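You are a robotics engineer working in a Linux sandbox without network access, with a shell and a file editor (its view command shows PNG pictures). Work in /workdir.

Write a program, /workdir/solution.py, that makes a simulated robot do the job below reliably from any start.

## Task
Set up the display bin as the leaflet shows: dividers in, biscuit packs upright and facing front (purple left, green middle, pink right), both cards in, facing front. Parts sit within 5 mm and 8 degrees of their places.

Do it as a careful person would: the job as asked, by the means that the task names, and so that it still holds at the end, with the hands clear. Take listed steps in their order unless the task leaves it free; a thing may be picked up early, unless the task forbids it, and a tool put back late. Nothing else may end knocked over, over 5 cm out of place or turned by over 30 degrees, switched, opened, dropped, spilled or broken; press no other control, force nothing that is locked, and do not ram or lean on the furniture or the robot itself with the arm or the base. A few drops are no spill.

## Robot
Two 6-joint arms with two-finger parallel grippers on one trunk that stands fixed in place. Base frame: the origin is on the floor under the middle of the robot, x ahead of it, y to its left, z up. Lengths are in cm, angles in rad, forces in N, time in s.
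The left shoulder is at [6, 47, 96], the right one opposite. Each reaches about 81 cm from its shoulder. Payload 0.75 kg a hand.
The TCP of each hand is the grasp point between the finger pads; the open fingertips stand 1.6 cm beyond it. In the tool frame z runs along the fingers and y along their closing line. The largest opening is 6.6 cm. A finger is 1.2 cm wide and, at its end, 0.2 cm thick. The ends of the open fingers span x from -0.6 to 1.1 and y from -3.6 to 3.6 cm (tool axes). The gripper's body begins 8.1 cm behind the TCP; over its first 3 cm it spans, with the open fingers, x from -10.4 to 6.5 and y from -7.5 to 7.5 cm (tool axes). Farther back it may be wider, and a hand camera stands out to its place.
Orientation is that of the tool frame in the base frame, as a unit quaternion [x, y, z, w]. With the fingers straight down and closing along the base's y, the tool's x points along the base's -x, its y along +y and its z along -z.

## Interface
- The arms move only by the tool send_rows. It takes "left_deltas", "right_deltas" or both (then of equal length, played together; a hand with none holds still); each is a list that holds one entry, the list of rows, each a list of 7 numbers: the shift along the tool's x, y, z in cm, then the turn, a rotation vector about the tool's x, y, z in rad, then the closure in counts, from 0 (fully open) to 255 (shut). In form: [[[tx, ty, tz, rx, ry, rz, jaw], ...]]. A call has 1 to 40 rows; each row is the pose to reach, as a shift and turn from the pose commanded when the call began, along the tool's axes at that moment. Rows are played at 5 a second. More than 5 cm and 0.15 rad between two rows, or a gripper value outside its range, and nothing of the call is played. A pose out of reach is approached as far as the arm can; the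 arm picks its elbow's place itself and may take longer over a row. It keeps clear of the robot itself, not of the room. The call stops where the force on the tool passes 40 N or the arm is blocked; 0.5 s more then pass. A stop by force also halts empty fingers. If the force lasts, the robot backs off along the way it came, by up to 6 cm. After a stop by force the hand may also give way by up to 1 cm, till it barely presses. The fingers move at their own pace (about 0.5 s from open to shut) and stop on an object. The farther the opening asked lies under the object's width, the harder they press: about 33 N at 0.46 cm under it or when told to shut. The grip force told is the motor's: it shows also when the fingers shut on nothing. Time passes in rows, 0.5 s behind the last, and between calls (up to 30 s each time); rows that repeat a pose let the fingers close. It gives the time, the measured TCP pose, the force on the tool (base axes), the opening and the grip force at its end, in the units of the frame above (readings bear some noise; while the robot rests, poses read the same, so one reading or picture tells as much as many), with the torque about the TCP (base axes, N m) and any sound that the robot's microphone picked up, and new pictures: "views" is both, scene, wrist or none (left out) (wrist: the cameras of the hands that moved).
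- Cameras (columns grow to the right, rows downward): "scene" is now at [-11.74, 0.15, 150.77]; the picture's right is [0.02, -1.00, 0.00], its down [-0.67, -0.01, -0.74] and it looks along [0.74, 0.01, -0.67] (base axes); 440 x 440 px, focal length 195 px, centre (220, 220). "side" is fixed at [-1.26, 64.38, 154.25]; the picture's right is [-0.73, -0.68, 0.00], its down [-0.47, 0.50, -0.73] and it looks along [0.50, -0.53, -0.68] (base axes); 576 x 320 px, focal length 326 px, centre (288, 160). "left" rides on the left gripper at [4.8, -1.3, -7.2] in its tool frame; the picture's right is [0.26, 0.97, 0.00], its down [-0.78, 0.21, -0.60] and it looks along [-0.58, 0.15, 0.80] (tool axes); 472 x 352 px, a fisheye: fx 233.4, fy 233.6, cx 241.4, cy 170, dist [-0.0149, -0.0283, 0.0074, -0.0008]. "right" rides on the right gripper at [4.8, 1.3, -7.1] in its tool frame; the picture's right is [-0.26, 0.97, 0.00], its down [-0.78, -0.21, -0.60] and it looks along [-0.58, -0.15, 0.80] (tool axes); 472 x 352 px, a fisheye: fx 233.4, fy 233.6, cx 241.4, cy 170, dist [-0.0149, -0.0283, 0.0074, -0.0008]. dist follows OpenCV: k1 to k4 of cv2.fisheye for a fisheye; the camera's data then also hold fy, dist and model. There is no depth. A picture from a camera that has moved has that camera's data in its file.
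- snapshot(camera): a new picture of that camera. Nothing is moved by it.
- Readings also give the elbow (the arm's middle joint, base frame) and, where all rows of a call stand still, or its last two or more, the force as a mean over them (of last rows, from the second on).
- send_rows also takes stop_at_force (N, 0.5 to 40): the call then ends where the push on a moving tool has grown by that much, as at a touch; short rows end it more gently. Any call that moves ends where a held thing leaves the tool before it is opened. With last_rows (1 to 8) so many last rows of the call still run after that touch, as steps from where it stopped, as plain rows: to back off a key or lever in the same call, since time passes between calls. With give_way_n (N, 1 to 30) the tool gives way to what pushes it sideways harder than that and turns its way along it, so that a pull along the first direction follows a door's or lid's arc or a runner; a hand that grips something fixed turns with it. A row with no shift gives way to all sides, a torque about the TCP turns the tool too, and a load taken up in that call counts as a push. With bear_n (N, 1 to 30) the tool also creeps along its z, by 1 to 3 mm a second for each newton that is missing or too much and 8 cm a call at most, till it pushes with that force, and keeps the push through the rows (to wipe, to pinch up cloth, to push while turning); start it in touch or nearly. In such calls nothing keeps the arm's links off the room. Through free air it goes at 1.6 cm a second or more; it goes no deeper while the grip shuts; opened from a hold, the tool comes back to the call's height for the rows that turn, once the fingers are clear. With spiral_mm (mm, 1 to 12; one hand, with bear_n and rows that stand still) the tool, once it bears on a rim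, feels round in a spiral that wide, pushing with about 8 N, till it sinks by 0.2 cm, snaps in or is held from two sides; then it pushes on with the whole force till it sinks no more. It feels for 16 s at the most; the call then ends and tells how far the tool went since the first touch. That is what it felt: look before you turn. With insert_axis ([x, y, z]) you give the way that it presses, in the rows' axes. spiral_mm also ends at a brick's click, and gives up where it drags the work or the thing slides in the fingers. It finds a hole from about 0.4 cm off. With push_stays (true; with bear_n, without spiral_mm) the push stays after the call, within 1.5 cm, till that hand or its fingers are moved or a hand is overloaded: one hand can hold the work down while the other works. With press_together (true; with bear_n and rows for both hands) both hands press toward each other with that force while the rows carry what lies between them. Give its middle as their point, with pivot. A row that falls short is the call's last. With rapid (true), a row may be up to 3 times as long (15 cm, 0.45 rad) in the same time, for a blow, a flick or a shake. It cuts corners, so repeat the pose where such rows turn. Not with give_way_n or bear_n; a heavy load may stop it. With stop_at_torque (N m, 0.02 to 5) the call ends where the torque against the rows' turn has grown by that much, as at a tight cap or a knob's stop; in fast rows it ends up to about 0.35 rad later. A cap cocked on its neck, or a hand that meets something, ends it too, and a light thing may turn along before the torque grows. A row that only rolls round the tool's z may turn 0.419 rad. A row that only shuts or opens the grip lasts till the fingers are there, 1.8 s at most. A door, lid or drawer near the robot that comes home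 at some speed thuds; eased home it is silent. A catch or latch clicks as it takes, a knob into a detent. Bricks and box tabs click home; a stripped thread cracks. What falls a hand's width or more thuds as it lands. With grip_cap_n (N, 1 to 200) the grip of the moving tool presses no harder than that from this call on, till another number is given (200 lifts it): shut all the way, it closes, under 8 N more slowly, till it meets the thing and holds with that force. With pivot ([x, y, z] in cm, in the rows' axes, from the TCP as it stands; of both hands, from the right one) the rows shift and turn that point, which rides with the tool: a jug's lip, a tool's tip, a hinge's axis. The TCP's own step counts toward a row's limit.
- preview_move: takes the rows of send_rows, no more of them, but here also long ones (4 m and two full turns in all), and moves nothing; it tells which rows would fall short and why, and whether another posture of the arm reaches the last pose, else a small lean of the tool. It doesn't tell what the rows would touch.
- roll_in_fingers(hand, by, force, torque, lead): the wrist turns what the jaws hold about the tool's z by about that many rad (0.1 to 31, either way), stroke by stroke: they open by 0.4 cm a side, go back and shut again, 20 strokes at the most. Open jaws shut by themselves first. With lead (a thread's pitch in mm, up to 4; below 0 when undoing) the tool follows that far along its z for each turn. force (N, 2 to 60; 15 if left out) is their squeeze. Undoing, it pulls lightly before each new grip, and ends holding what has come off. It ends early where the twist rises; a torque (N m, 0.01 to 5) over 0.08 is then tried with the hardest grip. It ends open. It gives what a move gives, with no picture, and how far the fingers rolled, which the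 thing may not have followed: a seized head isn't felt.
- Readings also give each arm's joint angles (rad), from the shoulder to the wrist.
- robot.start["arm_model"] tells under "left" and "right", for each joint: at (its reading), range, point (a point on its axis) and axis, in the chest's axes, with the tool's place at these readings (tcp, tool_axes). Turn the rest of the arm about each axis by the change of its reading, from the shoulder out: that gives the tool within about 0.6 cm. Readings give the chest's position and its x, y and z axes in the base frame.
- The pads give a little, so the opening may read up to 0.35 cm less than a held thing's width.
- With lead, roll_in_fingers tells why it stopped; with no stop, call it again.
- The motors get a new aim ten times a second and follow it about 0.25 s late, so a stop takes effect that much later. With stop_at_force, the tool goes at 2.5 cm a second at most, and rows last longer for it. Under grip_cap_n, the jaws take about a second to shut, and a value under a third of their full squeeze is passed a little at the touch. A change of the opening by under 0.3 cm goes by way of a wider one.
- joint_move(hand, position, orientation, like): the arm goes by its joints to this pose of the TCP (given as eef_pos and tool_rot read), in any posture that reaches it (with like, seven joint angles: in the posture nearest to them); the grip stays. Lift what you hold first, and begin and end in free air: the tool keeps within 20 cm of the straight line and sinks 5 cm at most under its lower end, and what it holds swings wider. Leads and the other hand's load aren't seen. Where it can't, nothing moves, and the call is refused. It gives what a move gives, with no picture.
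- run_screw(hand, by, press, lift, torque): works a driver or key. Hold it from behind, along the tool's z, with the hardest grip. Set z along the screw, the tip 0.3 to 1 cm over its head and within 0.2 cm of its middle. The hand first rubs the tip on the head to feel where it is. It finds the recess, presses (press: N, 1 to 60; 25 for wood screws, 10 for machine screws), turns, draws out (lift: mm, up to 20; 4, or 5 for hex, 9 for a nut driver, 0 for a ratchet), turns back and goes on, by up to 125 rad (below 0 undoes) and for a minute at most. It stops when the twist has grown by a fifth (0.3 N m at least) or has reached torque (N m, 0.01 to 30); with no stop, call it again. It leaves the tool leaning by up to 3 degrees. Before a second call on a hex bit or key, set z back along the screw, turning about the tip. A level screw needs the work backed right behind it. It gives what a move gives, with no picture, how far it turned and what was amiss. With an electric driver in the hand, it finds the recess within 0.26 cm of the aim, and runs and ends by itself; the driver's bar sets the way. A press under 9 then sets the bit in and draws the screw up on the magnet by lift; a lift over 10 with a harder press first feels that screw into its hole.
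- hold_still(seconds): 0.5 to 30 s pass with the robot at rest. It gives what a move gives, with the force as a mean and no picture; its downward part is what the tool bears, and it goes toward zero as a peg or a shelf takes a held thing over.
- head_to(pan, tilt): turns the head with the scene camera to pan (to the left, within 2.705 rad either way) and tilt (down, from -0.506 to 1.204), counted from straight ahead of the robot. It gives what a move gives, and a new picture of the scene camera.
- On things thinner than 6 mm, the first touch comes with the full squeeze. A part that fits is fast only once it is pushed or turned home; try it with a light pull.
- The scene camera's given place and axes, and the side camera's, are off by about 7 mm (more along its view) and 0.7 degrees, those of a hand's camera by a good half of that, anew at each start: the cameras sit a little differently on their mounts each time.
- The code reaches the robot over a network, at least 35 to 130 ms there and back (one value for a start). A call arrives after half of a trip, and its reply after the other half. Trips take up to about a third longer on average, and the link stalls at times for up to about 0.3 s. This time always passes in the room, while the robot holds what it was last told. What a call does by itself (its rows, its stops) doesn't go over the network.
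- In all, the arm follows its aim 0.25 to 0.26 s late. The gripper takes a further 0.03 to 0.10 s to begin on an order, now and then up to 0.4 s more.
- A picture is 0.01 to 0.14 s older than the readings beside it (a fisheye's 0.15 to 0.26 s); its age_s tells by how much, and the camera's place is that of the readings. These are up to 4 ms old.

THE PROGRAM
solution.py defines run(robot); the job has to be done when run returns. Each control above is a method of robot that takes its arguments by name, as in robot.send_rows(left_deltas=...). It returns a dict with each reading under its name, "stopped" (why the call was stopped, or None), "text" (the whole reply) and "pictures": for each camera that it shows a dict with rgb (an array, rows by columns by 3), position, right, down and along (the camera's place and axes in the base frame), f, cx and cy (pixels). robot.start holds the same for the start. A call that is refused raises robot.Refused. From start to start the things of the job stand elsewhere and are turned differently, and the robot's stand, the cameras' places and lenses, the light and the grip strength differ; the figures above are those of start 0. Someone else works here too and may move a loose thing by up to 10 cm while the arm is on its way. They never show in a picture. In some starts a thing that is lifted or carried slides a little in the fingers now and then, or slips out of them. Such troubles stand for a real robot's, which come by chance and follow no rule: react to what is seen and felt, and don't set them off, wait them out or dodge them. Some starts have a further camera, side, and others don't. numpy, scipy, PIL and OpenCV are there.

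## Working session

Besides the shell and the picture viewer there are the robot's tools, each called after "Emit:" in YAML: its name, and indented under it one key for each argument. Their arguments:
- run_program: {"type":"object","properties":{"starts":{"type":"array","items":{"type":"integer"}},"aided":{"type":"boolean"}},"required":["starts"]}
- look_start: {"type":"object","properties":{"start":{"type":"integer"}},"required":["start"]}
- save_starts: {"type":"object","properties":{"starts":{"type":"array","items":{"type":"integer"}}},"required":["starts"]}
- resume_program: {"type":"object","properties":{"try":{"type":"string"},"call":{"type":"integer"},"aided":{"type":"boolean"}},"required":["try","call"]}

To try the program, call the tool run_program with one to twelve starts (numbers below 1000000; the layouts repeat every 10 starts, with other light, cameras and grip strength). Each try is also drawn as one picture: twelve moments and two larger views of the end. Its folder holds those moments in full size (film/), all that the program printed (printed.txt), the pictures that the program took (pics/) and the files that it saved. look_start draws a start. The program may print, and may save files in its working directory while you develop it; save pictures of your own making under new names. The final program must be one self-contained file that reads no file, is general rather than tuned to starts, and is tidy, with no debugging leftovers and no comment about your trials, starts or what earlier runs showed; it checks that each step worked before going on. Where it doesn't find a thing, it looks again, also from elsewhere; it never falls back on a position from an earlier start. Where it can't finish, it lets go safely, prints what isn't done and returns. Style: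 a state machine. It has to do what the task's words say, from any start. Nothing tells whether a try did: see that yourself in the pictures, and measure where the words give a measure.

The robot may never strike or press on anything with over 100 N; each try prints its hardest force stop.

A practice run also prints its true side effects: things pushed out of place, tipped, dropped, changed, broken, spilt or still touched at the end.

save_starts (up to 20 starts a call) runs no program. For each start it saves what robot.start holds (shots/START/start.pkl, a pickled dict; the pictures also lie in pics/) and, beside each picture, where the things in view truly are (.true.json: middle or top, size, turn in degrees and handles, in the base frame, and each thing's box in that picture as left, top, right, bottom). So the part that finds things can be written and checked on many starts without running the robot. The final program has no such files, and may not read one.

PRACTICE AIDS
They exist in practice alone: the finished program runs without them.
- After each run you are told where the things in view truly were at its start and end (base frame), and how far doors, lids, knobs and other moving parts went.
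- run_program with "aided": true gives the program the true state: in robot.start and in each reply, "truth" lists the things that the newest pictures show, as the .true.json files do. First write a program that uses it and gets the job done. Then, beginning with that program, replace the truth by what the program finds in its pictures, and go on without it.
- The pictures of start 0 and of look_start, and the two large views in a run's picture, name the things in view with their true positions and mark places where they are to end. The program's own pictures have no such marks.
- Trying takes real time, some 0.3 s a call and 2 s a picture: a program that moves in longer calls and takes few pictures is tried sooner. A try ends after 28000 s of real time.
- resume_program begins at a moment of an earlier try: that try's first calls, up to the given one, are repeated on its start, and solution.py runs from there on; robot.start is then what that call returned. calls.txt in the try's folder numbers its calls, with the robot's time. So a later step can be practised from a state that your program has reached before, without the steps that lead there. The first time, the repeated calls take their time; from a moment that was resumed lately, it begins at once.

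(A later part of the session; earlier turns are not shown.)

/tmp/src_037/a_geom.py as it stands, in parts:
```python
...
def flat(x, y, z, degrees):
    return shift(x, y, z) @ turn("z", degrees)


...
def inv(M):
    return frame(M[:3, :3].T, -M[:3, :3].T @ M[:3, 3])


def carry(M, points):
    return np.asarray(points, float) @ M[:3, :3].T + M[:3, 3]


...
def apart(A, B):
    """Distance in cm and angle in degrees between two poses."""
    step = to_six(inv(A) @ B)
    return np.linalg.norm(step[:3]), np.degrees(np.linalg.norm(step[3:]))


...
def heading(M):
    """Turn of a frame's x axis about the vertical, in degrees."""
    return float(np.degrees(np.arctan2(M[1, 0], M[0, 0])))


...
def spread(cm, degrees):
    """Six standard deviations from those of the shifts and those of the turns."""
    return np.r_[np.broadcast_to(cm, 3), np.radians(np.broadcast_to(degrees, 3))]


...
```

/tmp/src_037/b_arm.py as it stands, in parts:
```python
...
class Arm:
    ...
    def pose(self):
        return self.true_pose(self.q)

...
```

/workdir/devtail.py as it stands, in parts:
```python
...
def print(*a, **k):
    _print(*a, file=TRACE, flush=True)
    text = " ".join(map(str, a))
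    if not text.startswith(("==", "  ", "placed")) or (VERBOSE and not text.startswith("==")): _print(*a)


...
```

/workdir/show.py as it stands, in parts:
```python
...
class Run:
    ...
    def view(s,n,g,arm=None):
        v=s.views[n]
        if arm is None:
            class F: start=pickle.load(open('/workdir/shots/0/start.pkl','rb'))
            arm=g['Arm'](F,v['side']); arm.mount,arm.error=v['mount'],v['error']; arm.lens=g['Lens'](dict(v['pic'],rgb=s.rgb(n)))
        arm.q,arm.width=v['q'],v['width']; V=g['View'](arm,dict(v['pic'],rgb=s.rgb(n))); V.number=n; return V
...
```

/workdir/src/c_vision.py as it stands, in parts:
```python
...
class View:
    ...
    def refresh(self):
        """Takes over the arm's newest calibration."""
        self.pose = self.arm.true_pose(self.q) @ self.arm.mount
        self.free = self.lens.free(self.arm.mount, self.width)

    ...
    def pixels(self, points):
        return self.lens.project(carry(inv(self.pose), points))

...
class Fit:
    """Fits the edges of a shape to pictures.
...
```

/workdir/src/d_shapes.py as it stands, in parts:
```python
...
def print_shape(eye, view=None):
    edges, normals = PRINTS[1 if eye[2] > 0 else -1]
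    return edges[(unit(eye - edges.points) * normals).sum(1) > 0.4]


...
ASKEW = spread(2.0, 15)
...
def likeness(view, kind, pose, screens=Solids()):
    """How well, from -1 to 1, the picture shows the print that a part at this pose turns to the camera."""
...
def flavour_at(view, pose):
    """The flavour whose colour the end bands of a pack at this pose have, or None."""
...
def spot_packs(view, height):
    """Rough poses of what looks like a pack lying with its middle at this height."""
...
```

```bash
cd /workdir && cat t51.py; cat src/c_vision.py
```

```text
from tr import *
r=Run('037_start40'); T=flat(56,-46.9,75.1,-79)
for n,v in r.views.items():
    if n<200 and v['side']=='right' and n>32:
        V=r.view(n,g); V.pose=v['pose']; uv=V.pixels(T[None,:3,3])
        if sample(V.free,uv)[0]>.5: print(n,uv.round(),'%.0f'%np.linalg.norm(V.eye-T[:3,3]),[(f['kind'],'%.2f/%d'%(f['score'],f['count'])) for f in r.log['fits'] if f['n']==n and np.linalg.norm(f['pose'][:2,3]-T[:2,3])<4])
print([s for s in r.states() if s[1]!='choose'][:5])
# ---------------------------------------------------------------- pictures

# Each kind of edge is a fall, from inside to outside, of one of these mixes of red, green and blue.
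KINDS = {
    "dark": lambda r, g, b: -np.sqrt(np.maximum(np.maximum(r, g), b)) / 4,
    "light": lambda r, g, b: np.sqrt((r + g + b) / 3) / 4,
    "grey": lambda r, g, b: 3 * (b - r) / (r + g + b),
    "white": lambda r, g, b: np.sqrt(np.minimum(np.minimum(r, g), b)) / 7,
    "ink": lambda r, g, b: -np.sqrt(np.minimum(np.minimum(r, g), b)) / 7,
    "orange": lambda r, g, b: 1.5 * (r - b) / (r + g + b),
    "purple": lambda r, g, b: 2.5 * (b - g) / (r + g + b),
    "green": lambda r, g, b: 2.5 * (g - r) / (r + g + b),
    "pink": lambda r, g, b: 3.5 * (b - g) / (r + g + b),
    "yellow": lambda r, g, b: 4 * (g - b - 1.2 * np.maximum(0, r - g)) / cv2.blur(r + g + b, (25, 25)),
    "red": lambda r, g, b: 3 * (r - 2 * g + b) / cv2.blur(r + g + b, (25, 25)),
}
# Nearer than this, the shapes' own roughness counts for more than the pixels do.
NEAREST = 19.0


def sample(image, uv):
    """Values of an image at any array of pixel positions."""
    points = np.asarray(uv, np.float32).reshape(-1, 2)
    padded = np.resize(points, (len(points) // 250 + 1, 250, 2))
    values = cv2.remap(image, padded, None, cv2.INTER_LINEAR, borderMode=cv2.BORDER_REPLICATE)
    return values.reshape(-1, *image.shape[2:])[:len(points)].reshape(*np.shape(uv)[:-1], *image.shape[2:])


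class Edges:
    """Points on a thing's edges, with the edge's direction, the way inward and the edge's kind."""

    def __init__(self, points=(), along=(), inward=(), kinds=()):
        self.points, self.along, self.inward = (np.reshape(a, (-1, 3)).astype(float) for a in (points, along, inward))
        self.kinds = np.asarray(kinds, "U8")

    @staticmethod
    def line(a, b, count, inward, kind):
        a, b = np.asarray(a, float), np.asarray(b, float)
        points = a + (b - a) * ((np.arange(count) + 0.5) / count)[:, None]
        return Edges(points, [unit(b - a)] * count, [unit(inward)] * count, [kind] * count)

    @staticmethod
    def patch(left, right, bottom, top, spacing, kind):
        corners = np.array([[left, bottom, 0], [right, bottom, 0], [right, top, 0], [left, top, 0]])
        return Edges.join([Edges.line(a, b, int(np.linalg.norm(b - a) / spacing), np.cross([0, 0, 1], b - a), kind)
                           for a, b in zip(corners, np.roll(corners, -1, 0))])

    @staticmethod
    def join(parts):
        return Edges(*(np.concatenate(field) for field in zip(*(part.fields() for part in [Edges(), *parts]))))

    def fields(self):
        return self.points, self.along, self.inward, self.kinds

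    def __getitem__(self, keep):
        return Edges(*(field[keep] for field in self.fields()))

    def at(self, pose):
        R = pose[:3, :3]
        return Edges(carry(pose, self.points), self.along @ R.T, self.inward @ R.T, self.kinds)


class Lens:
    """The fisheye of a hand's camera."""

    def __init__(self, picture):
        self.focal = np.array([picture["f"], picture["fy"]])
        self.centre = np.array([picture["cx"], picture["cy"]])
        self.bend = np.r_[picture["dist"][::-1], 1.0]
        self.frame = np.zeros(np.shape(picture["rgb"])[:2], np.uint8)
        cv2.circle(self.frame, tuple(int(c) for c in self.centre), 230, 1, -1)
        self.frame[:3] = self.frame[-3:] = self.frame[:, :3] = self.frame[:, -3:] = 0

    def project(self, points):
        """Pixels of points given in the camera's frame."""
        radius = np.hypot(points[..., 0], points[..., 1]) + 1e-9
        angle = np.minimum(np.arctan2(radius, points[..., 2]), 1.5)
        scale = angle * np.polyval(self.bend, angle * angle) / radius
        return self.centre + self.focal * points[..., :2] * scale[..., None]

    def rays(self, uv):
        xy = (uv - self.centre) / self.focal
        bent = np.linalg.norm(xy, axis=-1) + 1e-9
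        angle = np.minimum(bent, 1.3)
        for _ in range(8):
            angle = np.minimum(bent / np.polyval(self.bend, angle * angle), 1.5)
        return np.concatenate([xy * (np.sin(angle) / bent)[..., None], np.cos(angle)[..., None]], -1)

    def free(self, mount, width):
        """The part of the picture that the hand itself does not cover."""
        to_camera, covered = inv(mount), np.zeros_like(self.frame)
        for piece in finger_hulls(width):
            for face in carry(to_camera, piece)[ConvexHull(piece).simplices]:
                rim = np.linspace(face, np.roll(face, 1, 0), 6).transpose(1, 0, 2)[::-1].reshape(-1, 3)
                cv2.fillPoly(covered, [self.project(rim).round().astype(np.int32)], 1)
        rail = self.project(carry(to_camera, np.linspace([-3.2, -14, -6.3], [-3.2, 14, -6.3], 20)))
        cv2.fillPoly(covered, [np.r_[rail, rail[::-1] + [0, 400]].round().astype(np.int32)], 1)
        return (self.frame > cv2.dilate(covered, np.ones((5, 5), np.uint8))).astype(np.float32)


class View:
    """A picture of a hand's camera, with the arm's state when it was taken."""

    def __init__(self, arm, picture):
        self.arm, self.lens, self.q, self.width = arm, arm.lens, arm.q, arm.width
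        self.rgb = cv2.GaussianBlur(np.asarray(picture["rgb"], np.float32), (0, 0), 0.8) + 6
        self.maps = {}
        self.refresh()

    def refresh(self):
        """Takes over the arm's newest calibration."""
        self.pose = self.arm.true_pose(self.q) @ self.arm.mount
        self.free = self.lens.free(self.arm.mount, self.width)

    @property
    def eye(self):
        return self.pose[:3, 3]

    def map(self, kind):
        if kind not in self.maps:
            self.maps[kind] = KINDS[kind](*cv2.split(self.rgb))
        return self.maps[kind]

    def pixels(self, points):
        return self.lens.project(carry(inv(self.pose), points))

    def blank(self, points):
        """Leaves out the part of the picture that these points span."""
        if carry(inv(self.pose), points)[:, 2].min() > 0:
            hull = cv2.convexHull(self.pixels(points).round().astype(np.int32))
            cv2.polylines(cv2.fillConvexPoly(self.free, hull, 0), [hull], True, 0, 7)

    def shade(self, solids):
        """Leaves out the part of the picture that these solids cover."""
        rows, columns = self.free.shape
        rays = self.lens.rays(grid(range(2, rows, 4), range(2, columns, 4))[:, ::-1])
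        hidden = solids.hide(carry(self.pose, 100 * rays), self.eye).reshape(rows // 4, -1)
        self.free *= cv2.resize(1 - hidden.astype(np.float32), (columns, rows)) > 0.99

    def match(self, edges, reach, free):
        """Seeks edges (in the camera's frame) across their direction, up to reach pixels away.

        Returns the normal of the plane of sight through each edge found, a weight for it,
        and which edges lie in the free part of the picture.
        """
        uv = self.lens.project(edges.points)
        tangent = unit(self.lens.project(edges.points + 0.01 * edges.along) - uv)
        normal = tangent[:, ::-1] * [-1, 1]
        inside = ((self.lens.project(edges.points + 0.01 * edges.inward) - uv) * normal).sum(1)
        normal *= np.where(inside > 0, -1, 1)[:, None]
        steps = np.arange(-reach - 1, reach + 1.01, 0.5)
        across = uv[:, None] + steps[:, None] * normal[:, None]
        probes = across[:, :, None] + np.array([-1.5, 0, 1.5])[:, None] * tangent[:, None, None]
        profile = np.zeros(across.shape[:2])
        for kind in set(edges.kinds):
            profile[edges.kinds == kind] = sample(self.map(kind), probes[edges.kinds == kind]).mean(2)
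        fall, steps = profile[:, :-4] - profile[:, 4:], steps[2:-2]
        peak = (fall[:, 1:-1] >= fall[:, :-2]) & (fall[:, 1:-1] > fall[:, 2:]) & (sample(free, across[:, 3:-3]) > 0.99)
        merit = np.where(peak, fall[:, 1:-1] * np.exp(-(steps[1:-1] / reach) ** 2), -1)
        row, best = np.arange(len(uv)), merit.argmax(1)
        a, b, c = (fall[row, best + i] for i in range(3))
        offset = steps[best + 1] + 0.5 * np.clip(0.5 * (a - c) / np.minimum(a - 2 * b + c, -1e-9), -1, 1)
        found = uv + offset[:, None] * normal
        seen = sample(free, uv) > 0.99
        planes = unit(np.cross(self.lens.rays(found - tangent), self.lens.rays(found + tangent)))
        return planes, np.clip(b / 0.25, 0, 1) * (merit[row, best] > 0.03) * seen, seen


class Fit:
    """Fits the edges of a shape to pictures.

    shape(eye, view) gives the edges that show from the eye, in the thing's frame. The pose
    starts from, and is held by the deviations sigma (along the thing's own axes) near, the guess.
    screens holds, for each view, the solids that may hide edges.
    """

    def __init__(self, shape, views, guess, sigma, reaches=(8, 5, 3, 2.5), screens=(), own=False):
        self.pose = guess
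        prior = np.diag(1 / np.asarray(sigma) ** 2)
        for reach in reaches:
            sights = [self.sight(shape, view, reach, solids, own) for view, solids in itertools.zip_longest(views, screens)]
            points, eyes, planes, weights = (np.concatenate(field) for field in zip(*sights))
            scale = max(0.5, reach / 3.5)
            for _ in range(3):
                R, lines = self.pose[:3, :3], carry(self.pose, points) - eyes
                ranges = np.linalg.norm(lines, axis=1).clip(0 if own else NEAREST)
                normals = planes * (views[0].lens.focal[0] / ranges)[:, None]
                misses = (lines * normals).sum(1)
                J = np.c_[normals @ R, np.cross(points, normals @ R)]
                W = weights / (1 + (misses / scale) ** 2) ** 2 / (2 * scale) ** 2
                self.information, self.slope = J.T @ (J * W[:, None]), J.T @ (W * misses)
                pull = prior @ to_six(inv(guess) @ self.pose)
                step = -np.linalg.solve(self.information + prior, self.slope + pull)
                self.slope = self.slope + self.information @ step
                self.pose = self.pose @ from_six(step)
        self.count = len(points)
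        self.hits = float((np.minimum(2 * weights, 1) * (np.abs(misses) < max(1.2, 0.4 * reaches[-1]))).sum())
        self.score = self.hits / max(self.count, 1)
        self.sigma = np.sqrt(np.diag(np.linalg.inv(self.information + prior)))

    def sight(self, shape, view, reach, screens, own):
        camera = view.arm.mount if own else view.pose
        edges = shape(carry(inv(self.pose), camera[:3, 3]), view)
        if screens is not None:
            edges = edges[~screens.hide(carry(self.pose, edges.points), camera[:3, 3])]
        free = view.lens.frame.astype(np.float32) if own else view.free
        planes, weights, seen = view.match(edges.at(inv(camera) @ self.pose), reach, free)
        return edges.points[seen], np.tile(camera[:3, 3], (seen.sum(), 1)), planes[seen] @ camera[:3, :3].T, weights[seen]


def sharpness(edges, eye, sigma):
    """How well these edges, seen from the eye (both in the thing's frame), pin down a pose that is known to sigma."""
    lines = edges.points - eye
    normals = unit(np.cross(lines, edges.along)) * (100 / np.linalg.norm(lines, axis=1))[:, None]
    J = np.c_[normals, np.cross(edges.points, normals)] * sigma
    return np.linalg.slogdet(np.eye(6) + J.T @ J)[1] / 2


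def seek(shape, views, guess, moves, width, screens=None):
    """The three best of many moves of a guess, judged by the contrast this far to both sides of the shape's edges."""
    scores = np.zeros(len(moves))
    for view in views:
        edges = shape(carry(inv(guess), view.eye), view)
        if screens is not None:
            edges = edges[~screens.hide(carry(guess, edges.points), view.eye)]
        to_camera = (inv(view.pose) @ guess @ moves).astype(np.float32)
        for kind in set(edges.kinds):
            some = edges[edges.kinds == kind]
            sides = np.array([some.points + width * some.inward, some.points - width * some.inward], np.float32)
            uv = view.lens.project(sides[:, None] @ to_camera[:, :3, :3].transpose(0, 2, 1) + to_camera[:, None, :3, 3])
            inside, outside = sample(view.map(kind), uv)
            scores += (np.clip(inside - outside, -0.1, 0.4) * sample(view.free, uv).min(0)).sum(1)
    return guess @ moves[np.argsort(-scores)[:3]]


def slides(cm, step, degrees):
    """Shifts along x and y, and turns about z, that cover a range."""
    count, turns = round(cm / step), round(degrees / (6 * step))
    shifts = np.tile(np.eye(4), ((2 * count + 1) ** 2, 1, 1))
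    shifts[:, :2, 3] = grid(*[np.arange(-count, count + 1) * step] * 2)
    return np.concatenate([shifts @ turn("z", 6 * step * i) for i in range(-turns, turns + 1)])


def scatter(cm, degrees):
    """Moves of about this size in all directions."""
    steps = np.random.default_rng(0).normal(size=(2500, 6)) * spread(cm, degrees)
    return np.array([from_six(step) for step in steps])


def plan_view(view, height, low, high, scale):
    """The picture laid onto a level plane; rows run along x and columns along y.

    Returns the colours, where they are known, and the place of every pixel.
    """
    x, y = np.meshgrid(*(np.arange(a, b, 1 / scale) for a, b in zip(low, high)), indexing="ij")
    points = np.stack([x, y, np.full_like(x, height)], -1)
    uv = view.pixels(points).astype(np.float32)
    steep = unit(view.eye - points)[..., 2] > 0.4
    known = (cv2.remap(view.free, uv, None, cv2.INTER_LINEAR) > 0.99) & steep
    return cv2.remap(view.rgb, uv, None, cv2.INTER_LINEAR), known, points
```

```bash
cd /workdir && cat src/d_shapes.py
```

```text
# ---------------------------------------------------------------- shapes

FLAVOURS = {"purple": (0.43, 0.27, 0.68), "green": (0.33, 0.62, 0.27), "pink": (0.93, 0.43, 0.63)}
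# Half sizes of a pack, and of the biscuits inside its thin rim.
PACK, CORE = np.array([3.8, 2.9, 1.05]), np.array([2.6, 1.9, 1.0])
# Half sizes of the flat parts, and the kind of edge that they make.
PLATES = {"ticket": ([4.25, 2.5, 0.15], "white"), "divider": ([8.9, 3.1, 0.15], "yellow"),
          "header": ([8.0, 3.75, 0.15], "red")}
CARDS, BEVEL = ("ticket", "header"), np.array([0.07, 0.06, 0.03])
# The print: discs as middle and radius, and patches as left, right, bottom and top.
BISCUITS = ((-0.25, -1.28, 0.97), (1.38, -0.88, 1.11))
BARCODE, BAR, SEAM = (-1.95, -0.82, 0.3, 1.68), (1.75, 2.05, 0.25, 1.55), (-2.4, 2.82, -0.12, 0.12)
PRICE, BAND = (0.74, 3.83, -2.03, 0.32), (-3.97, 3.97, 1.44, 2.27)
# How white the patches are on the face (1) and the back (-1) of a part; later ones cover earlier ones.
PATCHES = {("pack", 1): [(-2.82, 2.82, -2.75, 2.75, 1), (-2.45, 0.13, 1.55, 2.27, 0.25), (-2.35, 1.35, 0.45, 1.27, 0.7)],
           ("pack", -1): [(-2.82, 2.82, -2.75, 2.75, 1), (-2.2, 2.2, -2.0, -0.4, 0.85), (-0.35, 2.05, 0.2, 1.7, 0.85),
                          (*BARCODE, 0.45), (*BAR, 0.4), (*SEAM, 0.5)],
           ("ticket", 1): [(-4.25, 4.25, -2.5, 2.5, 1), (-3.7, 0.6, -2.0, 1.2, 0.7), (*PRICE, 0.1), (*BAND, 0.55)],
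           ("header", 1): [(-5.3, 5.3, 0.4, 2.9, 0.4), (-4.5, 4.5, -0.9, 0.0, 0.6)]}
# The ways in which a part fits its own outline.
WAYS_ROUND = [np.eye(4), turn("z", 180), turn("x", 180), turn("y", 180)]
# The bin and the rack have x toward their back, y to the left and z up from the table.
UPRIGHT = frame(np.array([[0, 0, -1], [-1, 0, 0], [0, 1, 0]]))
RACK = np.array([6.15, 6.4, 2.0])
STOCK = ("ticket", "divider", "divider", "header")
PITCH, RIB, EAVE, RIDGE, RIB_END, SLOT, WALL = 3.2, 0.43, 2.655, 3.48, 12.71, 4.265, 6.7
FLOOR, SEAT = np.array([9.42, 13.18, 0.2]), 0.4


def finger_edges(width):
    parts = []
    for side in (1, -1):
        at = lambda x, out, z: [x, side * (width / 2 + out + 0.02), z]
        parts += [Edges.line(at(-0.24, 0, 1.35), at(-2.536, 0.636, -5), 16, [1, 0, 0], "dark"),
                  Edges.line(at(0.61, 0, 1.62), at(0.01, 0, 1.63), 5, [0, 0, -1], "dark"),
                  Edges.line(at(0.76, 0.256, 1.62), at(1.62, 1.94, -2.5), 14, [-1, -0.3 * side, 0], "dark")]
    return Edges.join(parts)


def pillow(x, y):
    """Half the thickness of a pack."""
    return (PACK[2] * np.clip(1 - np.abs(x / 3.6) ** 2.2, 0, 1) ** 1.25
            * np.clip(1 - np.abs(y / 2.9) ** 8.6, 0, 1) ** 5.8)


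def pack_print(side):
    """The edges of the print on a pack's face or back, and the surface's normal at each."""
    parts = [Edges.line([2.82 * s, -2, 0], [2.82 * s, 2, 0], 8, [-s, 0, 0], "white") for s in (1, -1)]
    if side > 0:
        parts.append(Edges.line([-2.3, 1.55, 0], [0, 1.55, 0], 4, [0, -1, 0], "white"))
        for (x, y, radius), (first, last) in zip(BISCUITS, ((85, 310), (-105, 140))):
            angles = np.radians(np.linspace(first, last, 10))
            out = np.c_[np.cos(angles), np.sin(angles), 0 * angles]
            parts.append(Edges([x, y, 0] + radius * out, np.cross([0, 0, 1], out), out, ["white"] * 10))
    else:
        parts += [Edges.patch(*BARCODE, 0.55, "ink"), Edges.patch(*BAR, 0.6, "ink"), Edges.patch(*SEAM, 0.85, "ink")]
    edges = Edges.join(parts)
    x, y, _ = edges.points.T
    edges.points[:, 2] = side * pillow(x, y)
    normals = unit(np.c_[pillow(x - 0.1, y) - pillow(x + 0.1, y), pillow(x, y - 0.1) - pillow(x, y + 0.1), 0 * x + 0.2 * side])
    for direction in (edges.along, edges.inward):
        direction[:, 2] = -(direction[:, :2] * normals[:, :2]).sum(1) / normals[:, 2]
    return edges, normals


PRINTS = {side: pack_print(side) for side in (1, -1)}


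def print_shape(eye, view=None):
    edges, normals = PRINTS[1 if eye[2] > 0 else -1]
    return edges[(unit(eye - edges.points) * normals).sum(1) > 0.4]


def pack_shape(flavour):
    def shape(eye, view=None):
        parts = [print_shape(eye)]
        for s in (1, -1):
            if abs(eye[2]) > 0.65 * (3.75 - s * eye[0]):
                parts.append(Edges.line([3.75 * s, -2.6, 0], [3.75 * s, 2.6, 0], 8, [-s, 0, 0], flavour))
            if abs(eye[2]) > 0.9 * (2.87 - s * eye[1]):
                for end in (1, -1):
                    parts.append(Edges.line([3.0 * end, 2.87 * s, 0], [3.6 * end, 2.87 * s, 0], 2, [0, -s, 0], flavour))
        return Edges.join(parts)
    return shape


def outline(low, high, eye, kind, spacing=0.8):
    """The edges of a box that stand against what is behind it."""
    low, high, parts = np.asarray(low, float), np.asarray(high, float), []
    for axis in range(3):
        j, k = (axis + 1) % 3, (axis + 2) % 3
        for sj, sk in itertools.product((1, -1), repeat=2):
            a = low.copy()
            a[j], a[k] = (high if sj > 0 else low)[j], (high if sk > 0 else low)[k]
            b = a.copy()
            b[axis] = high[axis]
            count = int((high[axis] - low[axis]) / spacing)
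            if count and (sj * (eye[j] - a[j]) > 0) != (sk * (eye[k] - a[k]) > 0):
                parts.append(Edges.line(a, b, count, -sj * np.eye(3)[j] - sk * np.eye(3)[k], kind))
    return Edges.join(parts)


def plate_shape(kind):
    half, edge = np.subtract(PLATES[kind][0], BEVEL), PLATES[kind][1]
    return lambda eye, view=None: outline(np.negative(half), half, eye, edge, 0.5)


def ticket_shape(eye, view=None):
    """The yellow price box and the red band on the ticket's face, or its outline where the face does not show."""
    if unit(eye)[2] < 0.3:
        return plate_shape("ticket")(eye)
    return Edges.join([Edges.patch(*PRICE, 0.4, "yellow"), Edges.patch(*BAND, 0.4, "red")]).at(shift(z=0.15))


def rack_shape(eye, view=None):
    return outline(-RACK * [1, 1, 0], RACK, eye, "dark", 0.4)


def groove(index, along=0.0, lean=0.0):
    """The pose, in the rack's frame, of the plate that stands in this groove."""
    return shift(3.0 * index - 4.5, along, 1.2) @ turn("y", lean) @ UPRIGHT @ shift(y=PLATES[STOCK[index]][0][1] - 0.7)


def group_shape(members):
    """The shape of several things, given as (kind, pose), that may hide each other."""
    solids = [(RIBS if kind == "bin" else SOLIDS[kind]).at(pose) for kind, pose in members]
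    others = [sum(solids[:i] + solids[i + 1:], Solids()) for i in range(len(members))]

    def shape(eye, view=None):
        parts = [SHAPES[kind](carry(inv(pose), eye)).at(pose) for kind, pose in members]
        return Edges.join([edges[~screens.hide(edges.points, eye)] for edges, screens in zip(parts, others)])
    return shape


def bin_model():
    """All edges of the bin's ribs and floor, the side of its rib that each is on, and its role."""
    parts, sides, roles = [], [], []

    def add(role, side, *line):
        parts.append(Edges.line(*line))
        sides.extend([side] * line[2])
        roles.extend([role] * line[2])

    for x, s in itertools.product((np.arange(6) - 2.5) * PITCH, (1, -1)):
        face, down = x + s * RIB, np.array([s * RIB, 0, EAVE - RIDGE])
        for a, b in ((0.4 - RIB_END, -SLOT - 0.7), (0.7 - SLOT, SLOT - 0.7), (SLOT + 0.7, RIB_END - 0.4)):
            add("ridge", s, [x, a, RIDGE], [x, b, RIDGE], 4, down, "light")
            add("roof", s, [face, a, EAVE], [face, b, EAVE], 4, -down, "light")
        for y, t in itertools.product((SLOT, -SLOT), (1, -1)):
            add("roof", s, [face, y + 0.19 * t, EAVE], [x, y + 0.4 * t, RIDGE], 2, [0, t, 0], "light")
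            add("face", s, [face, y + 0.15 * t, 1.0], [face, y + 0.15 * t, 2.5], 2, [0, t, 0], "light")
        for t in (1, -1):
            add("roof", s, [face, t * RIB_END, EAVE], [x, t * RIB_END, RIDGE], 2, [0, -t, 0], "grey")
            add("face", s, [face, t * RIB_END, 0.6], [face, t * RIB_END, EAVE], 3, [0, -t, 0], "grey")
    x, y, z = FLOOR
    for s in (1, -1):
        add("floor", 0, [0.5 - x, s * y, z], [x - 0.5, s * y, z], 14, [0, -s, 0], "grey")
        for t in (1, -1):
            add("floor", 0, [s * x, t * (y - 0.5), z], [s * x, t * 5.5, z], 6, [-s, 0, 0], "grey")
    return Edges.join(parts), np.array(sides), np.array(roles)


BIN_EDGES, BIN_SIDES, BIN_ROLES = bin_model()
RIBS = sum((Solids.box([x - RIB, -RIB_END, 0], [x + RIB, RIB_END, RIDGE],
                       [([s * (RIDGE - EAVE), 0, RIB], [x, 0, RIDGE]) for s in (1, -1)])
            for x in (np.arange(6) - 2.5) * PITCH), Solids())


def bin_shape(eye, view=None):
    points = BIN_EDGES.points
    sight = unit(eye - points)
    roof = lambda s: (sight[:, 0] * s * (RIDGE - EAVE) + sight[:, 2] * RIB) / np.hypot(RIDGE - EAVE, RIB)
    shows = np.select([BIN_ROLES == "ridge", BIN_ROLES == "roof", BIN_ROLES == "face"],
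                      [(roof(BIN_SIDES) > 0.25) & (roof(-BIN_SIDES) < 0), roof(BIN_SIDES) > 0.25,
                       sight[:, 0] * BIN_SIDES > 0.2], True)
    behind = points - sight * ((points[:, 2] - FLOOR[2]) / sight[:, 2])[:, None]
    against_table = (np.abs(behind[:, 1]) > FLOOR[1] + 0.15) & (sight[:, 1] * points[:, 1] < 0)
    shows &= (BIN_EDGES.kinds != "grey") | (BIN_ROLES == "floor") | against_table
    edges = BIN_EDGES[shows]
    return edges[~RIBS.hide(edges.points, eye)]


# The robot's own platform, which overhangs the table, and its mast.
PLATFORM = Solids.box([-60, -80, 77.3], [18.2, 80, 83.5]) + Solids.box([-30, -12, 80], [-3, 12, 170])

# The leaflet's frame lies at the middle of its foot; it leans back.
LEAFLET, LEAFLET_UP = 21.0, np.array([0.5, 0, 0.866])
LEAFLET_EDGES = Edges.join([Edges.line([0, -LEAFLET, 0], [0, LEAFLET, 0], 40, LEAFLET_UP, "white"),
                            *(Edges.line([0, y, 0], [0, y, 0] + 14 * LEAFLET_UP, 14, [0, -y, 0], "white")
                              for y in (LEAFLET, -LEAFLET))])

# The brink, a side edge of the table, has x along it and y inward.
BRINK_EDGES = Edges.line([-20, 0, 0], [20, 0, 0], 50, [0, 1, 0], "orange")

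SHAPES = {"leaflet": lambda eye, view=None: LEAFLET_EDGES, "brink": lambda eye, view=None: BRINK_EDGES,
          "bin": bin_shape, "rack": rack_shape, **{kind: pack_shape(kind) for kind in FLAVOURS},
          "ticket": ticket_shape, "divider": plate_shape("divider"), "header": plate_shape("header")}
BOXES = {"bin": ([-10.6, -13.3, 0], [10.8, 13.3, 7.5]), "rack": (-RACK * [1, 1, 0], RACK),
         **{kind: (-PACK, PACK) for kind in FLAVOURS},
         **{kind: (np.negative(half), half) for kind, (half, _) in PLATES.items()}}
SOLIDS = {**{kind: Solids.box(*box) for kind, box in BOXES.items()},
          "bin": Solids.box(*BOXES["bin"], [([-0.33, 0, 1], [0, 0, 7.0])]),
          "leaflet": Solids.box([-0.7, -LEAFLET - 1, 0], [25, LEAFLET + 1, 32], [(np.cross(LEAFLET_UP, [0, 1, 0]), [-0.7, 0, 0])])}


class Place:
    """A place in the bin: what goes there, its pose in the bin's frame, and the gates on the way down.

    A gate is a height over the seat at which the part is lined up before it enters something narrow.
    """

    def __init__(self, kind, name, x, y, foot, rims, degrees=0):
        self.kind, self.name, self.gates = kind, name, [rim + 0.6 - foot for rim in rims]
        self.approach, self.ledge = max(self.gates[0] + 1.5, 9 - foot), RIDGE if kind in FLAVOURS else rims[-1]
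        self.seat = flat(x, y, foot + BOXES[kind][1][1], degrees) @ UPRIGHT

    def admits(self, grip):
        """Whether a hand that holds the part with this grip stays clear of the bin."""
        tips, body = carry(self.seat @ grip, fingers(2 * BOXES[self.kind][1][2])), carry(self.seat @ grip, HAND_SKIN)
        beside = (np.abs(tips[:, 1] - self.seat[1, 3]) > SLOT - 0.2) & (self.kind in FLAVOURS)
        return abs(grip[2, 1]) > 0.9 and body[:, 2].min() > WALL - 0.4 and (tips[:, 2] > np.where(beside, WALL, self.ledge - 0.3)).all()


# In the leaflet's order; each column is filled from the back.
PLACES = [Place("divider", "left divider", 0, SLOT, SEAT, (WALL, RIDGE), -90),
          Place("divider", "right divider", 0, -SLOT, SEAT, (WALL, RIDGE), -90),
          *(Place(flavour, f"{flavour} pack {row + 1}", (row - 2) * PITCH, (1 - column) * 2 * SLOT, SEAT, (WALL,))
            for column, flavour in enumerate(FLAVOURS) for row in range(4, -1, -1)),
          Place("ticket", "price ticket", -9.65, 0, 0.6, (3.4,)),
          Place("header", "header card", 10.18, 0, 5.0, (7.3,))]


# ---------------------------------------------------------------- finding things on the table

TABLE_LOW, TABLE_HIGH = np.array([14.0, -66.0]), np.array([92.0, 66.0])
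# How far from level a part may lie that has come to rest on something else.
ASKEW = spread(2.0, 15)


def paper(kind, side, x, y):
    """How white the face or the back of a part is, from 0 to 1."""
    white = np.zeros(np.shape(x), np.float32)
    for left, right, bottom, top, value in PATCHES.get(("pack" if kind in FLAVOURS else kind, side), ()):
        white[(x > left) & (x < right) & (y > bottom) & (y < top)] = value
    for cx, cy, radius in BISCUITS if kind in FLAVOURS and side > 0 else ():
        white[np.hypot(x - cx, y - cy) < radius] = 0.15
    return white


def likeness(view, kind, pose, screens=Solids()):
    """How well, from -1 to 1, the picture shows the print that a part at this pose turns to the camera."""
    side = 1 if carry(inv(pose), view.eye)[2] > 0 else -1
    length, height, thickness = (2.4, 2.1, None) if kind in FLAVOURS else np.subtract(PLATES[kind][0], [0.3, 0.3, 0])
    x, y = grid(np.linspace(-length, length, 33), np.linspace(-height, height, 29)).T
    points = carry(pose, np.c_[x, y, side * (pillow(x, y) if kind in FLAVOURS else 0 * x + thickness)])
    shows = (sample(view.free, view.pixels(points)) > 0.99) & ~screens.hide(points, view.eye)
    if shows.mean() < 0.3:
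        return 0.0
    shading = np.c_[0 * x + 1, x, y, x * x, y * y][shows, :5 if kind in FLAVOURS else 1]
    both = np.c_[paper(kind, side, x, y), sample(view.map("white"), view.pixels(points))][shows]
    drawn, seen = (both - shading @ np.linalg.lstsq(shading, both, rcond=None)[0]).T
    return float(np.mean(drawn * seen) / np.sqrt((drawn.var() + 1e-6) * (seen.var() + 0.002)))


def peaks(score, radius, least):
    """Indices of the local maxima above a least value, best first."""
    top = (score >= cv2.dilate(score, np.ones((2 * radius + 1,) * 2, np.uint8))) & (score > least)
    found = []
    for index in sorted(map(tuple, np.argwhere(top)), key=lambda index: -score[index]):
        if all(np.abs(np.subtract(index, other)).max() > radius for other in found):
            found.append(index)
    return found


def flavour_at(view, pose):
    """The flavour whose colour the end bands of a pack at this pose have, or None."""
    bands = grid([-3.2, 3.2], np.linspace(-2.3, 2.3, 8), [0.1])
    x, y = np.array([[-2.1, -0.9], [-2.0, -1.6], [-1.6, -2.0], [1.0, 1.6], [2.2, 0.9], [0.7, 1.9]]).T
    blank = view.pixels(carry(pose, np.c_[x, y, np.sign(pose[2, 2]) * pillow(x, y)]))
    free = sample(view.free, blank)
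    white = np.median(sample(view.rgb, blank[free >= free.max()]), 0)
    colours = sample(view.rgb, view.pixels(carry(pose, bands))) / white
    chroma = colours - colours.mean(1, keepdims=True)
    for name, colour in FLAVOURS.items():
        tint = unit(np.subtract(colour, np.mean(colour)))
        if np.mean((unit(chroma) @ tint > 0.92) & (chroma @ tint > 0.1)) > 0.35:
            return name
    return None


def covered(view, pose):
    """The share of a pack at this pose that the platform hides."""
    return PLATFORM.hide(carry(pose, skin(-PACK, PACK, 2.0)), view.eye).mean()


def spot_packs(view, height):
    """Rough poses of what looks like a pack lying with its middle at this height."""
    rgb, known, points = plan_view(view, height + 0.6, TABLE_LOW, TABLE_HIGH, 3)
    image = np.sqrt(rgb.min(2))
    under = PLATFORM.hide(points.reshape(-1, 3), view.eye).reshape(known.shape)
    known = known.astype(np.float32)
    image = np.where(under, cv2.blur(image * known, (21, 21)) / (cv2.blur(known, (21, 21)) + 1e-3), image)
    x, y = np.meshgrid(*[np.arange(-15, 16) / 3] * 2, indexing="ij")
    angles, scores = np.arange(0, 360, 15), []
    for c, s in zip(np.cos(np.radians(angles)), np.sin(np.radians(angles))):
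        along, up = c * x + s * y, c * y - s * x
        window = ((np.abs(along) < 4.0) & (np.abs(up) < 3.6)).astype(np.float32)
        window /= window.sum()
        level = cv2.filter2D(image, -1, window)
        contrast = np.sqrt(np.maximum(cv2.filter2D(image * image, -1, window) - level * level, 0) + 0.3)
        open_share = 1 - cv2.filter2D(under.astype(np.float32), -1, window).clip(0, 0.55)
        weight = (cv2.filter2D(known, -1, window) > 0.85 * open_share) / contrast / np.sqrt(open_share)
        for side in (1, -1):
            pattern = cv2.GaussianBlur(paper("pink", side, along, side * up), (0, 0), 0.9)
            pattern -= (pattern * window).sum()
            scores.append(weight * cv2.filter2D(image, -1, pattern * window / np.sqrt((pattern ** 2 * window).sum())))
    spots = []
    for index in peaks(np.max(scores, 0), 6, 0.56):
        around = np.reshape([score[index] for score in scores], (-1, 2))
        tops = np.argwhere((around >= np.maximum(np.roll(around, 1, 0), np.roll(around, -1, 0))) & (around > 0.5))
        spots += [flat(*points[index][:2], height, angles[i]) @ turn("x", 180 * back)
                  for i, back in sorted(tops, key=lambda top: -around[tuple(top)])[:4]]
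    return spots


def spot_rectangles(marks, points, half, border, angles, least):
    """Rough poses, best first, of rectangles that are filled with marks (1) and lie in a border of none (-1)."""
    x, y = np.meshgrid(*[np.arange(-20, 21.0)] * 2, indexing="ij")
    scores = []
    for c, s in zip(np.cos(np.radians(angles)), np.sin(np.radians(angles))):
        outside = np.maximum(np.abs(c * x + s * y) - half[0], np.abs(c * y - s * x) - half[1])
        pattern = np.select([outside < 0, outside < border], [1.0, -1.3])
        scores.append(cv2.filter2D(marks.astype(np.float32), -1, (pattern / np.abs(pattern).sum()).astype(np.float32)))
    return [flat(*points[index], angles[np.argmax([s[index] for s in scores])]) for index in peaks(np.max(scores, 0), 6, least)]


def tint(kind, rgb):
    """One of the mixes of colours, whatever the brightness."""
    return KINDS[kind](*cv2.split(rgb / (rgb.sum(2, keepdims=True) + 1) + 1e-4))


def spot_bin(view, table):
    """Rough poses of grey patches as large as the bin."""
    rgb, known, points = plan_view(view, table + 2, TABLE_LOW, TABLE_HIGH, 1)
    marks = known * np.where(np.abs(tint("grey", rgb)) < 0.3, 1, -1)
    return spot_rectangles(marks, points - [0, 0, 2], FLOOR, 3.5, np.arange(-42, 43, 6), 0.45)


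def spot_patches(view, edge, height):
    """Rough poses of the patches of a colour that are large enough for a plate, largest first."""
    rgb, known, points = plan_view(view, height, TABLE_LOW, TABLE_HIGH, 2)
    colour = tint(edge, rgb)
    marked = known & (colour > np.median(np.r_[0, colour[known]]).clip(0) + 0.35)
    _, labels, stats, _ = cv2.connectedComponentsWithStats(cv2.morphologyEx(marked.astype(np.uint8), cv2.MORPH_OPEN, np.ones((3, 3))))
    spots = []
    for label in np.argsort(-stats[1:, cv2.CC_STAT_AREA])[:2] + 1:
        patch = points[labels == label]
        if len(patch) > 120:
            x, y = np.linalg.eigh(np.cov(patch[:, :2].T))[1][:, 0]
            spots.append(flat(*patch.mean(0), np.degrees(np.arctan(y / x)) + 90))
    return spots


def spot_rack(view, table):
    return [raised(spot, -5.5) @ turn("z", -90) for spot in spot_patches(view, "yellow", table + 5.5)]


def spot_plate(view, kind, table):
    """Rough poses of what looks like a fallen plate. Glare is white too, so the ticket has to show its edges."""
    half, edge = PLATES[kind]
    if edge != "white":
        return spot_patches(view, edge, table + 1)
    rgb, known, points = plan_view(view, table + 1, TABLE_LOW, TABLE_HIGH, 1)
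    white = (np.abs(tint("grey", rgb)) < 0.3) & (rgb.min(2) > 0.6 * np.percentile(rgb.max(2) * known, 90))
    spots = spot_rectangles(known * np.where(white, 1, -0.7), points, half, 1.5, np.arange(0, 180, 12), 0.35)
    return [spot for spot in spots if Fit(plate_shape(kind), [view], spot, ASKEW, (12, 8, 5, 3)).score > 0.7][:3]
```

```bash
cd /workdir && cat tr.py; timeout 200 python t51.py
```

```text
"""tr.py RUN lo hi : goals, misses and forces of the moves"""
from show import *
g={}; load_src(g); globals().update({k:v for k,v in g.items() if k[0]!='_'})
def moves(name,lo,hi):
    r=Run(name); c=max(int(os.path.basename(f)[:4]) for f in glob.glob(r.dir+'/snaps/*') if int(os.path.basename(f)[:4])<=lo); job=r.job(c,g)
    for n,side,fn,before,goal,way,q,cmd,held in r.log['notes']:
        if lo<=n<=hi:
            arm=getattr(job.room,side); rep=r.calls[n][3]; P=arm.true_pose(goal)
            print(n,side[0],fn[:3],P[:3,3].round(1),'tilt %.0f'%np.degrees(np.arccos(-P[2,2])),'miss',(arm.true_pose(q)-P)[:3,3],'F',rep[side+'_wrist_force'],'w',rep[side+'_width'],'q2 %.3f q3 %.2f'%(goal[1],goal[2]))
    return r,job
if __name__=='__main__': moves(sys.argv[1],int(sys.argv[2]),int(sys.argv[3]))
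71 [[168. 242.]] 34 []
74 [[189. 229.]] 35 [('group', '0.13/40'), ('group', '0.15/40'), ('group', '0.20/37'), ('group', '0.20/40'), ('group', '0.50/40'), ('group', '0.43/32')]
77 [[350. 242.]] 36 []
86 [[120.  60.]] 34 [('group', '0.57/40'), ('group', '0.53/40'), ('group', '0.55/40'), ('group', '0.54/40')]
89 [[281. 200.]] 34 [('group', '0.23/40'), ('group', '0.11/40')]
137 [[189. 227.]] 35 [('group', '0.21/40'), ('group', '0.18/40'), ('group', '0.11/40'), ('group', '0.21/40'), ('group', '0.53/40'), ('group', '0.50/40'), ('group', '0.55/40'), ('group', '0.52/40')]
140 [[349. 241.]] 36 []
149 [[120.  60.]] 34 [('group', '0.56/40'), ('group', '0.54/40'), ('group', '0.54/40'), ('group', '0.54/40')]
152 [[278. 202.]] 34 [('group', '0.28/40'), ('group', '0.19/40'), ('group', '0.55/40')]
160 [[313. 254.]] 39 []
170 [[211. 262.]] 38 []
[(0, 'calibrate'), (32, 'survey'), (103, 'search'), (157, 'shift_pack'), (164, 'put_down')]
```

```bash
cd /workdir && cat > t52.py <<'E'
from tr import *
r=Run('037_start40'); T=flat(56,-46.9,75.1,-79)
job=r.job(103,g); room=job.room
tiles=[]
for n in (74,86,89,149):
    V=r.view(n,g,room.right); V.refresh()
    gs=[s for s in spot_packs(V,room.table+1.03) if apart(s,T)[0]<4]
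    print(n,[(s[:2,3].round(1).tolist(),round(heading(s)),round(s[2,2])) for s in gs])
    best=None
    for s in gs+[T]:
        for sig in (spread([1.3,1.3,.3],[1.3,1.3,8]),ASKEW):
            f=Fit(print_shape,[V],s,sig,(4.4,4,3)); 
            print('   %.2f/%d like %.2f'%(f.score,f.count,likeness(V,'pink',f.pose)),f.pose[:3,3].round(1),round(heading(f.pose)),f.pose[2,:3].round(2),flavour_at(V,f.pose))
            if best is None or f.score>best.score: best=f
    uv=V.pixels(best.pose[None,:3,3])[0]; x0,y0=(uv-36).astype(int); 
    im=np.clip(np.asarray(V.rgb),0,255).astype(np.uint8)[y0:y0+72,x0:x0+72]
    im=cv2.resize(im,None,fx=5,fy=5,interpolation=cv2.INTER_CUBIC)
    e=print_shape(carry(inv(best.pose),V.eye)); 
    for p in V.pixels(carry(best.pose,e.points)): cv2.circle(im,tuple(((p-[x0,y0]+.5)*5).astype(int)),2,(255,0,0),-1)
    tiles.append(im)
cv2.imwrite('v/t52.png',np.hstack(tiles)[...,::-1])
E
timeout 300 python t52.py
```

```text
74 [([56.7, -50.3], -30, -1), ([56.7, -50.3], 150, -1), ([56.7, -50.3], 45, -1), ([56.7, -50.3], -135, 1), ([57.7, -43.3], 60, -1), ([57.7, -43.3], -120, -1), ([57.7, -43.3], 60, 1)]
   0.18/40 like 0.03 [ 56.8 -50.5  75.1] -31 [ 0. -0. -1.] None
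   0.16/40 like 0.04 [ 56.7 -50.5  75.3] -31 [-0.01 -0.01 -1.  ] None
   0.16/40 like 0.07 [ 56.8 -50.4  75.1] 150 [-0. -0. -1.] None
   0.17/40 like 0.08 [ 56.8 -50.4  75.3] 151 [ 0.01  0.   -1.  ] None
   0.14/40 like -0.07 [ 56.6 -50.3  75.1] 46 [-0. -0. -1.] None
   0.35/40 like -0.11 [ 56.5 -50.3  75. ] 56 [ 0.05 -0.11 -0.99] None
   0.20/40 like 0.46 [ 56.7 -50.2  75.1] -134 [-0. -0.  1.] None
   0.39/40 like 0.48 [ 56.6 -50.3  75. ] -124 [-0.05 -0.11  0.99] None
   0.56/40 like 0.14 [ 57.6 -43.8  75.1] 60 [-0. -0. -1.] purple
   0.54/40 like 0.15 [ 57.6 -43.7  75.2] 60 [ 0.01 -0.03 -1.  ] purple
   0.52/40 like -0.09 [ 57.9 -43.9  75.1] -118 [-0.  0. -1.] purple
   0.53/40 like -0.09 [ 57.9 -43.9  75.2] -117 [-0.01 -0.02 -1.  ] purple
   0.53/40 like 0.33 [ 57.4 -43.7  75.1] 61 [-0. -0.  1.] purple
   0.56/40 like 0.33 [ 57.4 -43.6  75.2] 61 [ 0.01 -0.01  1.  ] purple
   0.24/36 like 0.03 [ 56.  -47.3  75.1] -78 [-0.  0.  1.] green
   0.24/36 like 0.01 [ 56.1 -47.2  75.3] -78 [-0.01  0.    1.  ] green
86 [([59.0, -44.7], 150, -1), ([59.0, -44.7], -30, -1), ([59.0, -44.7], 60, -1), ([59.0, -44.7], -120, -1)]
   0.56/40 like -0.00 [ 59.3 -44.8  75.1] 152 [-0. -0. -1.] None
   0.56/40 like -0.00 [ 59.2 -44.7  75.2] 153 [ 0.    0.02 -1.  ] None
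   0.52/40 like 0.03 [ 59.3 -44.7  75.1] -29 [ 0.  0. -1.] None
   0.52/40 like 0.03 [ 59.2 -44.7  75.3] -28 [-0.01 -0.02 -1.  ] None
   0.55/40 like -0.06 [ 59.  -44.7  75.1] 63 [ 0.  0. -1.] purple
   0.54/40 like -0.06 [ 59.1 -44.7  75. ] 63 [ 0.02  0.01 -1.  ] purple
   0.54/40 like -0.00 [ 59.  -44.7  75.1] -117 [ 0. -0. -1.] purple
   0.53/40 like -0.00 [ 59.1 -44.7  75. ] -117 [ 0.01  0.   -1.  ] purple
   0.15/40 like 0.02 [ 56.3 -46.8  75.1] -80 [-0. -0.  1.] None
   0.16/40 like 0.03 [ 56.2 -46.8  75.3] -81 [ 0.   -0.01  1.  ] None
89 [([58.0, -44.0], -30, -1), ([58.0, -44.0], 150, -1), ([58.0, -44.0], 60, -1)]
   0.18/40 like -0.04 [ 57.9 -44.   75.1] -29 [-0. -0. -1.] None
   0.25/40 like -0.04 [ 58.1 -43.8  75.4] -34 [-0.05  0.02 -1.  ] None
   0.11/40 like -0.10 [ 58.1 -44.2  75.1] 150 [ 0.  0. -1.] None
   0.26/40 like -0.08 [ 58.1 -44.2  75.9] 144 [ 0.04 -0.01 -1.  ] None
   0.53/40 like -0.05 [ 58.  -44.1  75.1] 62 [-0. -0. -1.] purple
   0.53/40 like -0.06 [ 58.  -44.1  75.1] 62 [-0.01 -0.01 -1.  ] purple
   0.31/38 like 0.04 [ 55.7 -46.5  75.1] -80 [ 0. -0.  1.] None
   0.29/38 like 0.05 [ 55.8 -46.5  75.3] -80 [0.01 0.01 1.  ] None
149 [([59.0, -44.7], 150, -1), ([59.0, -44.7], -30, -1), ([59.0, -44.7], 60, -1), ([59.0, -44.7], -120, -1)]
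   0.57/40 like -0.01 [ 59.2 -44.7  75.1] 151 [-0. -0. -1.] None
   0.56/40 like -0.00 [ 59.2 -44.7  75.2] 152 [ 0.    0.01 -1.  ] None
   0.54/40 like 0.02 [ 59.3 -44.8  75.1] -29 [ 0. -0. -1.] None
   0.55/40 like 0.02 [ 59.1 -44.7  75.3] -27 [-0.01 -0.03 -1.  ] None
   0.55/40 like -0.06 [ 59.  -44.7  75.1] 62 [ 0.  0. -1.] purple
   0.54/40 like -0.06 [ 59.1 -44.7  75. ] 63 [ 0.01  0.01 -1.  ] purple
   0.54/40 like -0.00 [ 59.  -44.7  75.1] -117 [ 0. -0. -1.] purple
   0.54/40 like 0.00 [ 59.1 -44.7  75. ] -117 [ 0.  0. -1.] purple
   0.17/40 like 0.05 [ 56.4 -46.9  75.1] -79 [ 0. -0.  1.] None
   0.17/40 like 0.05 [ 56.3 -46.8  75.4] -79 [ 0.01 -0.02  1.  ] None
```

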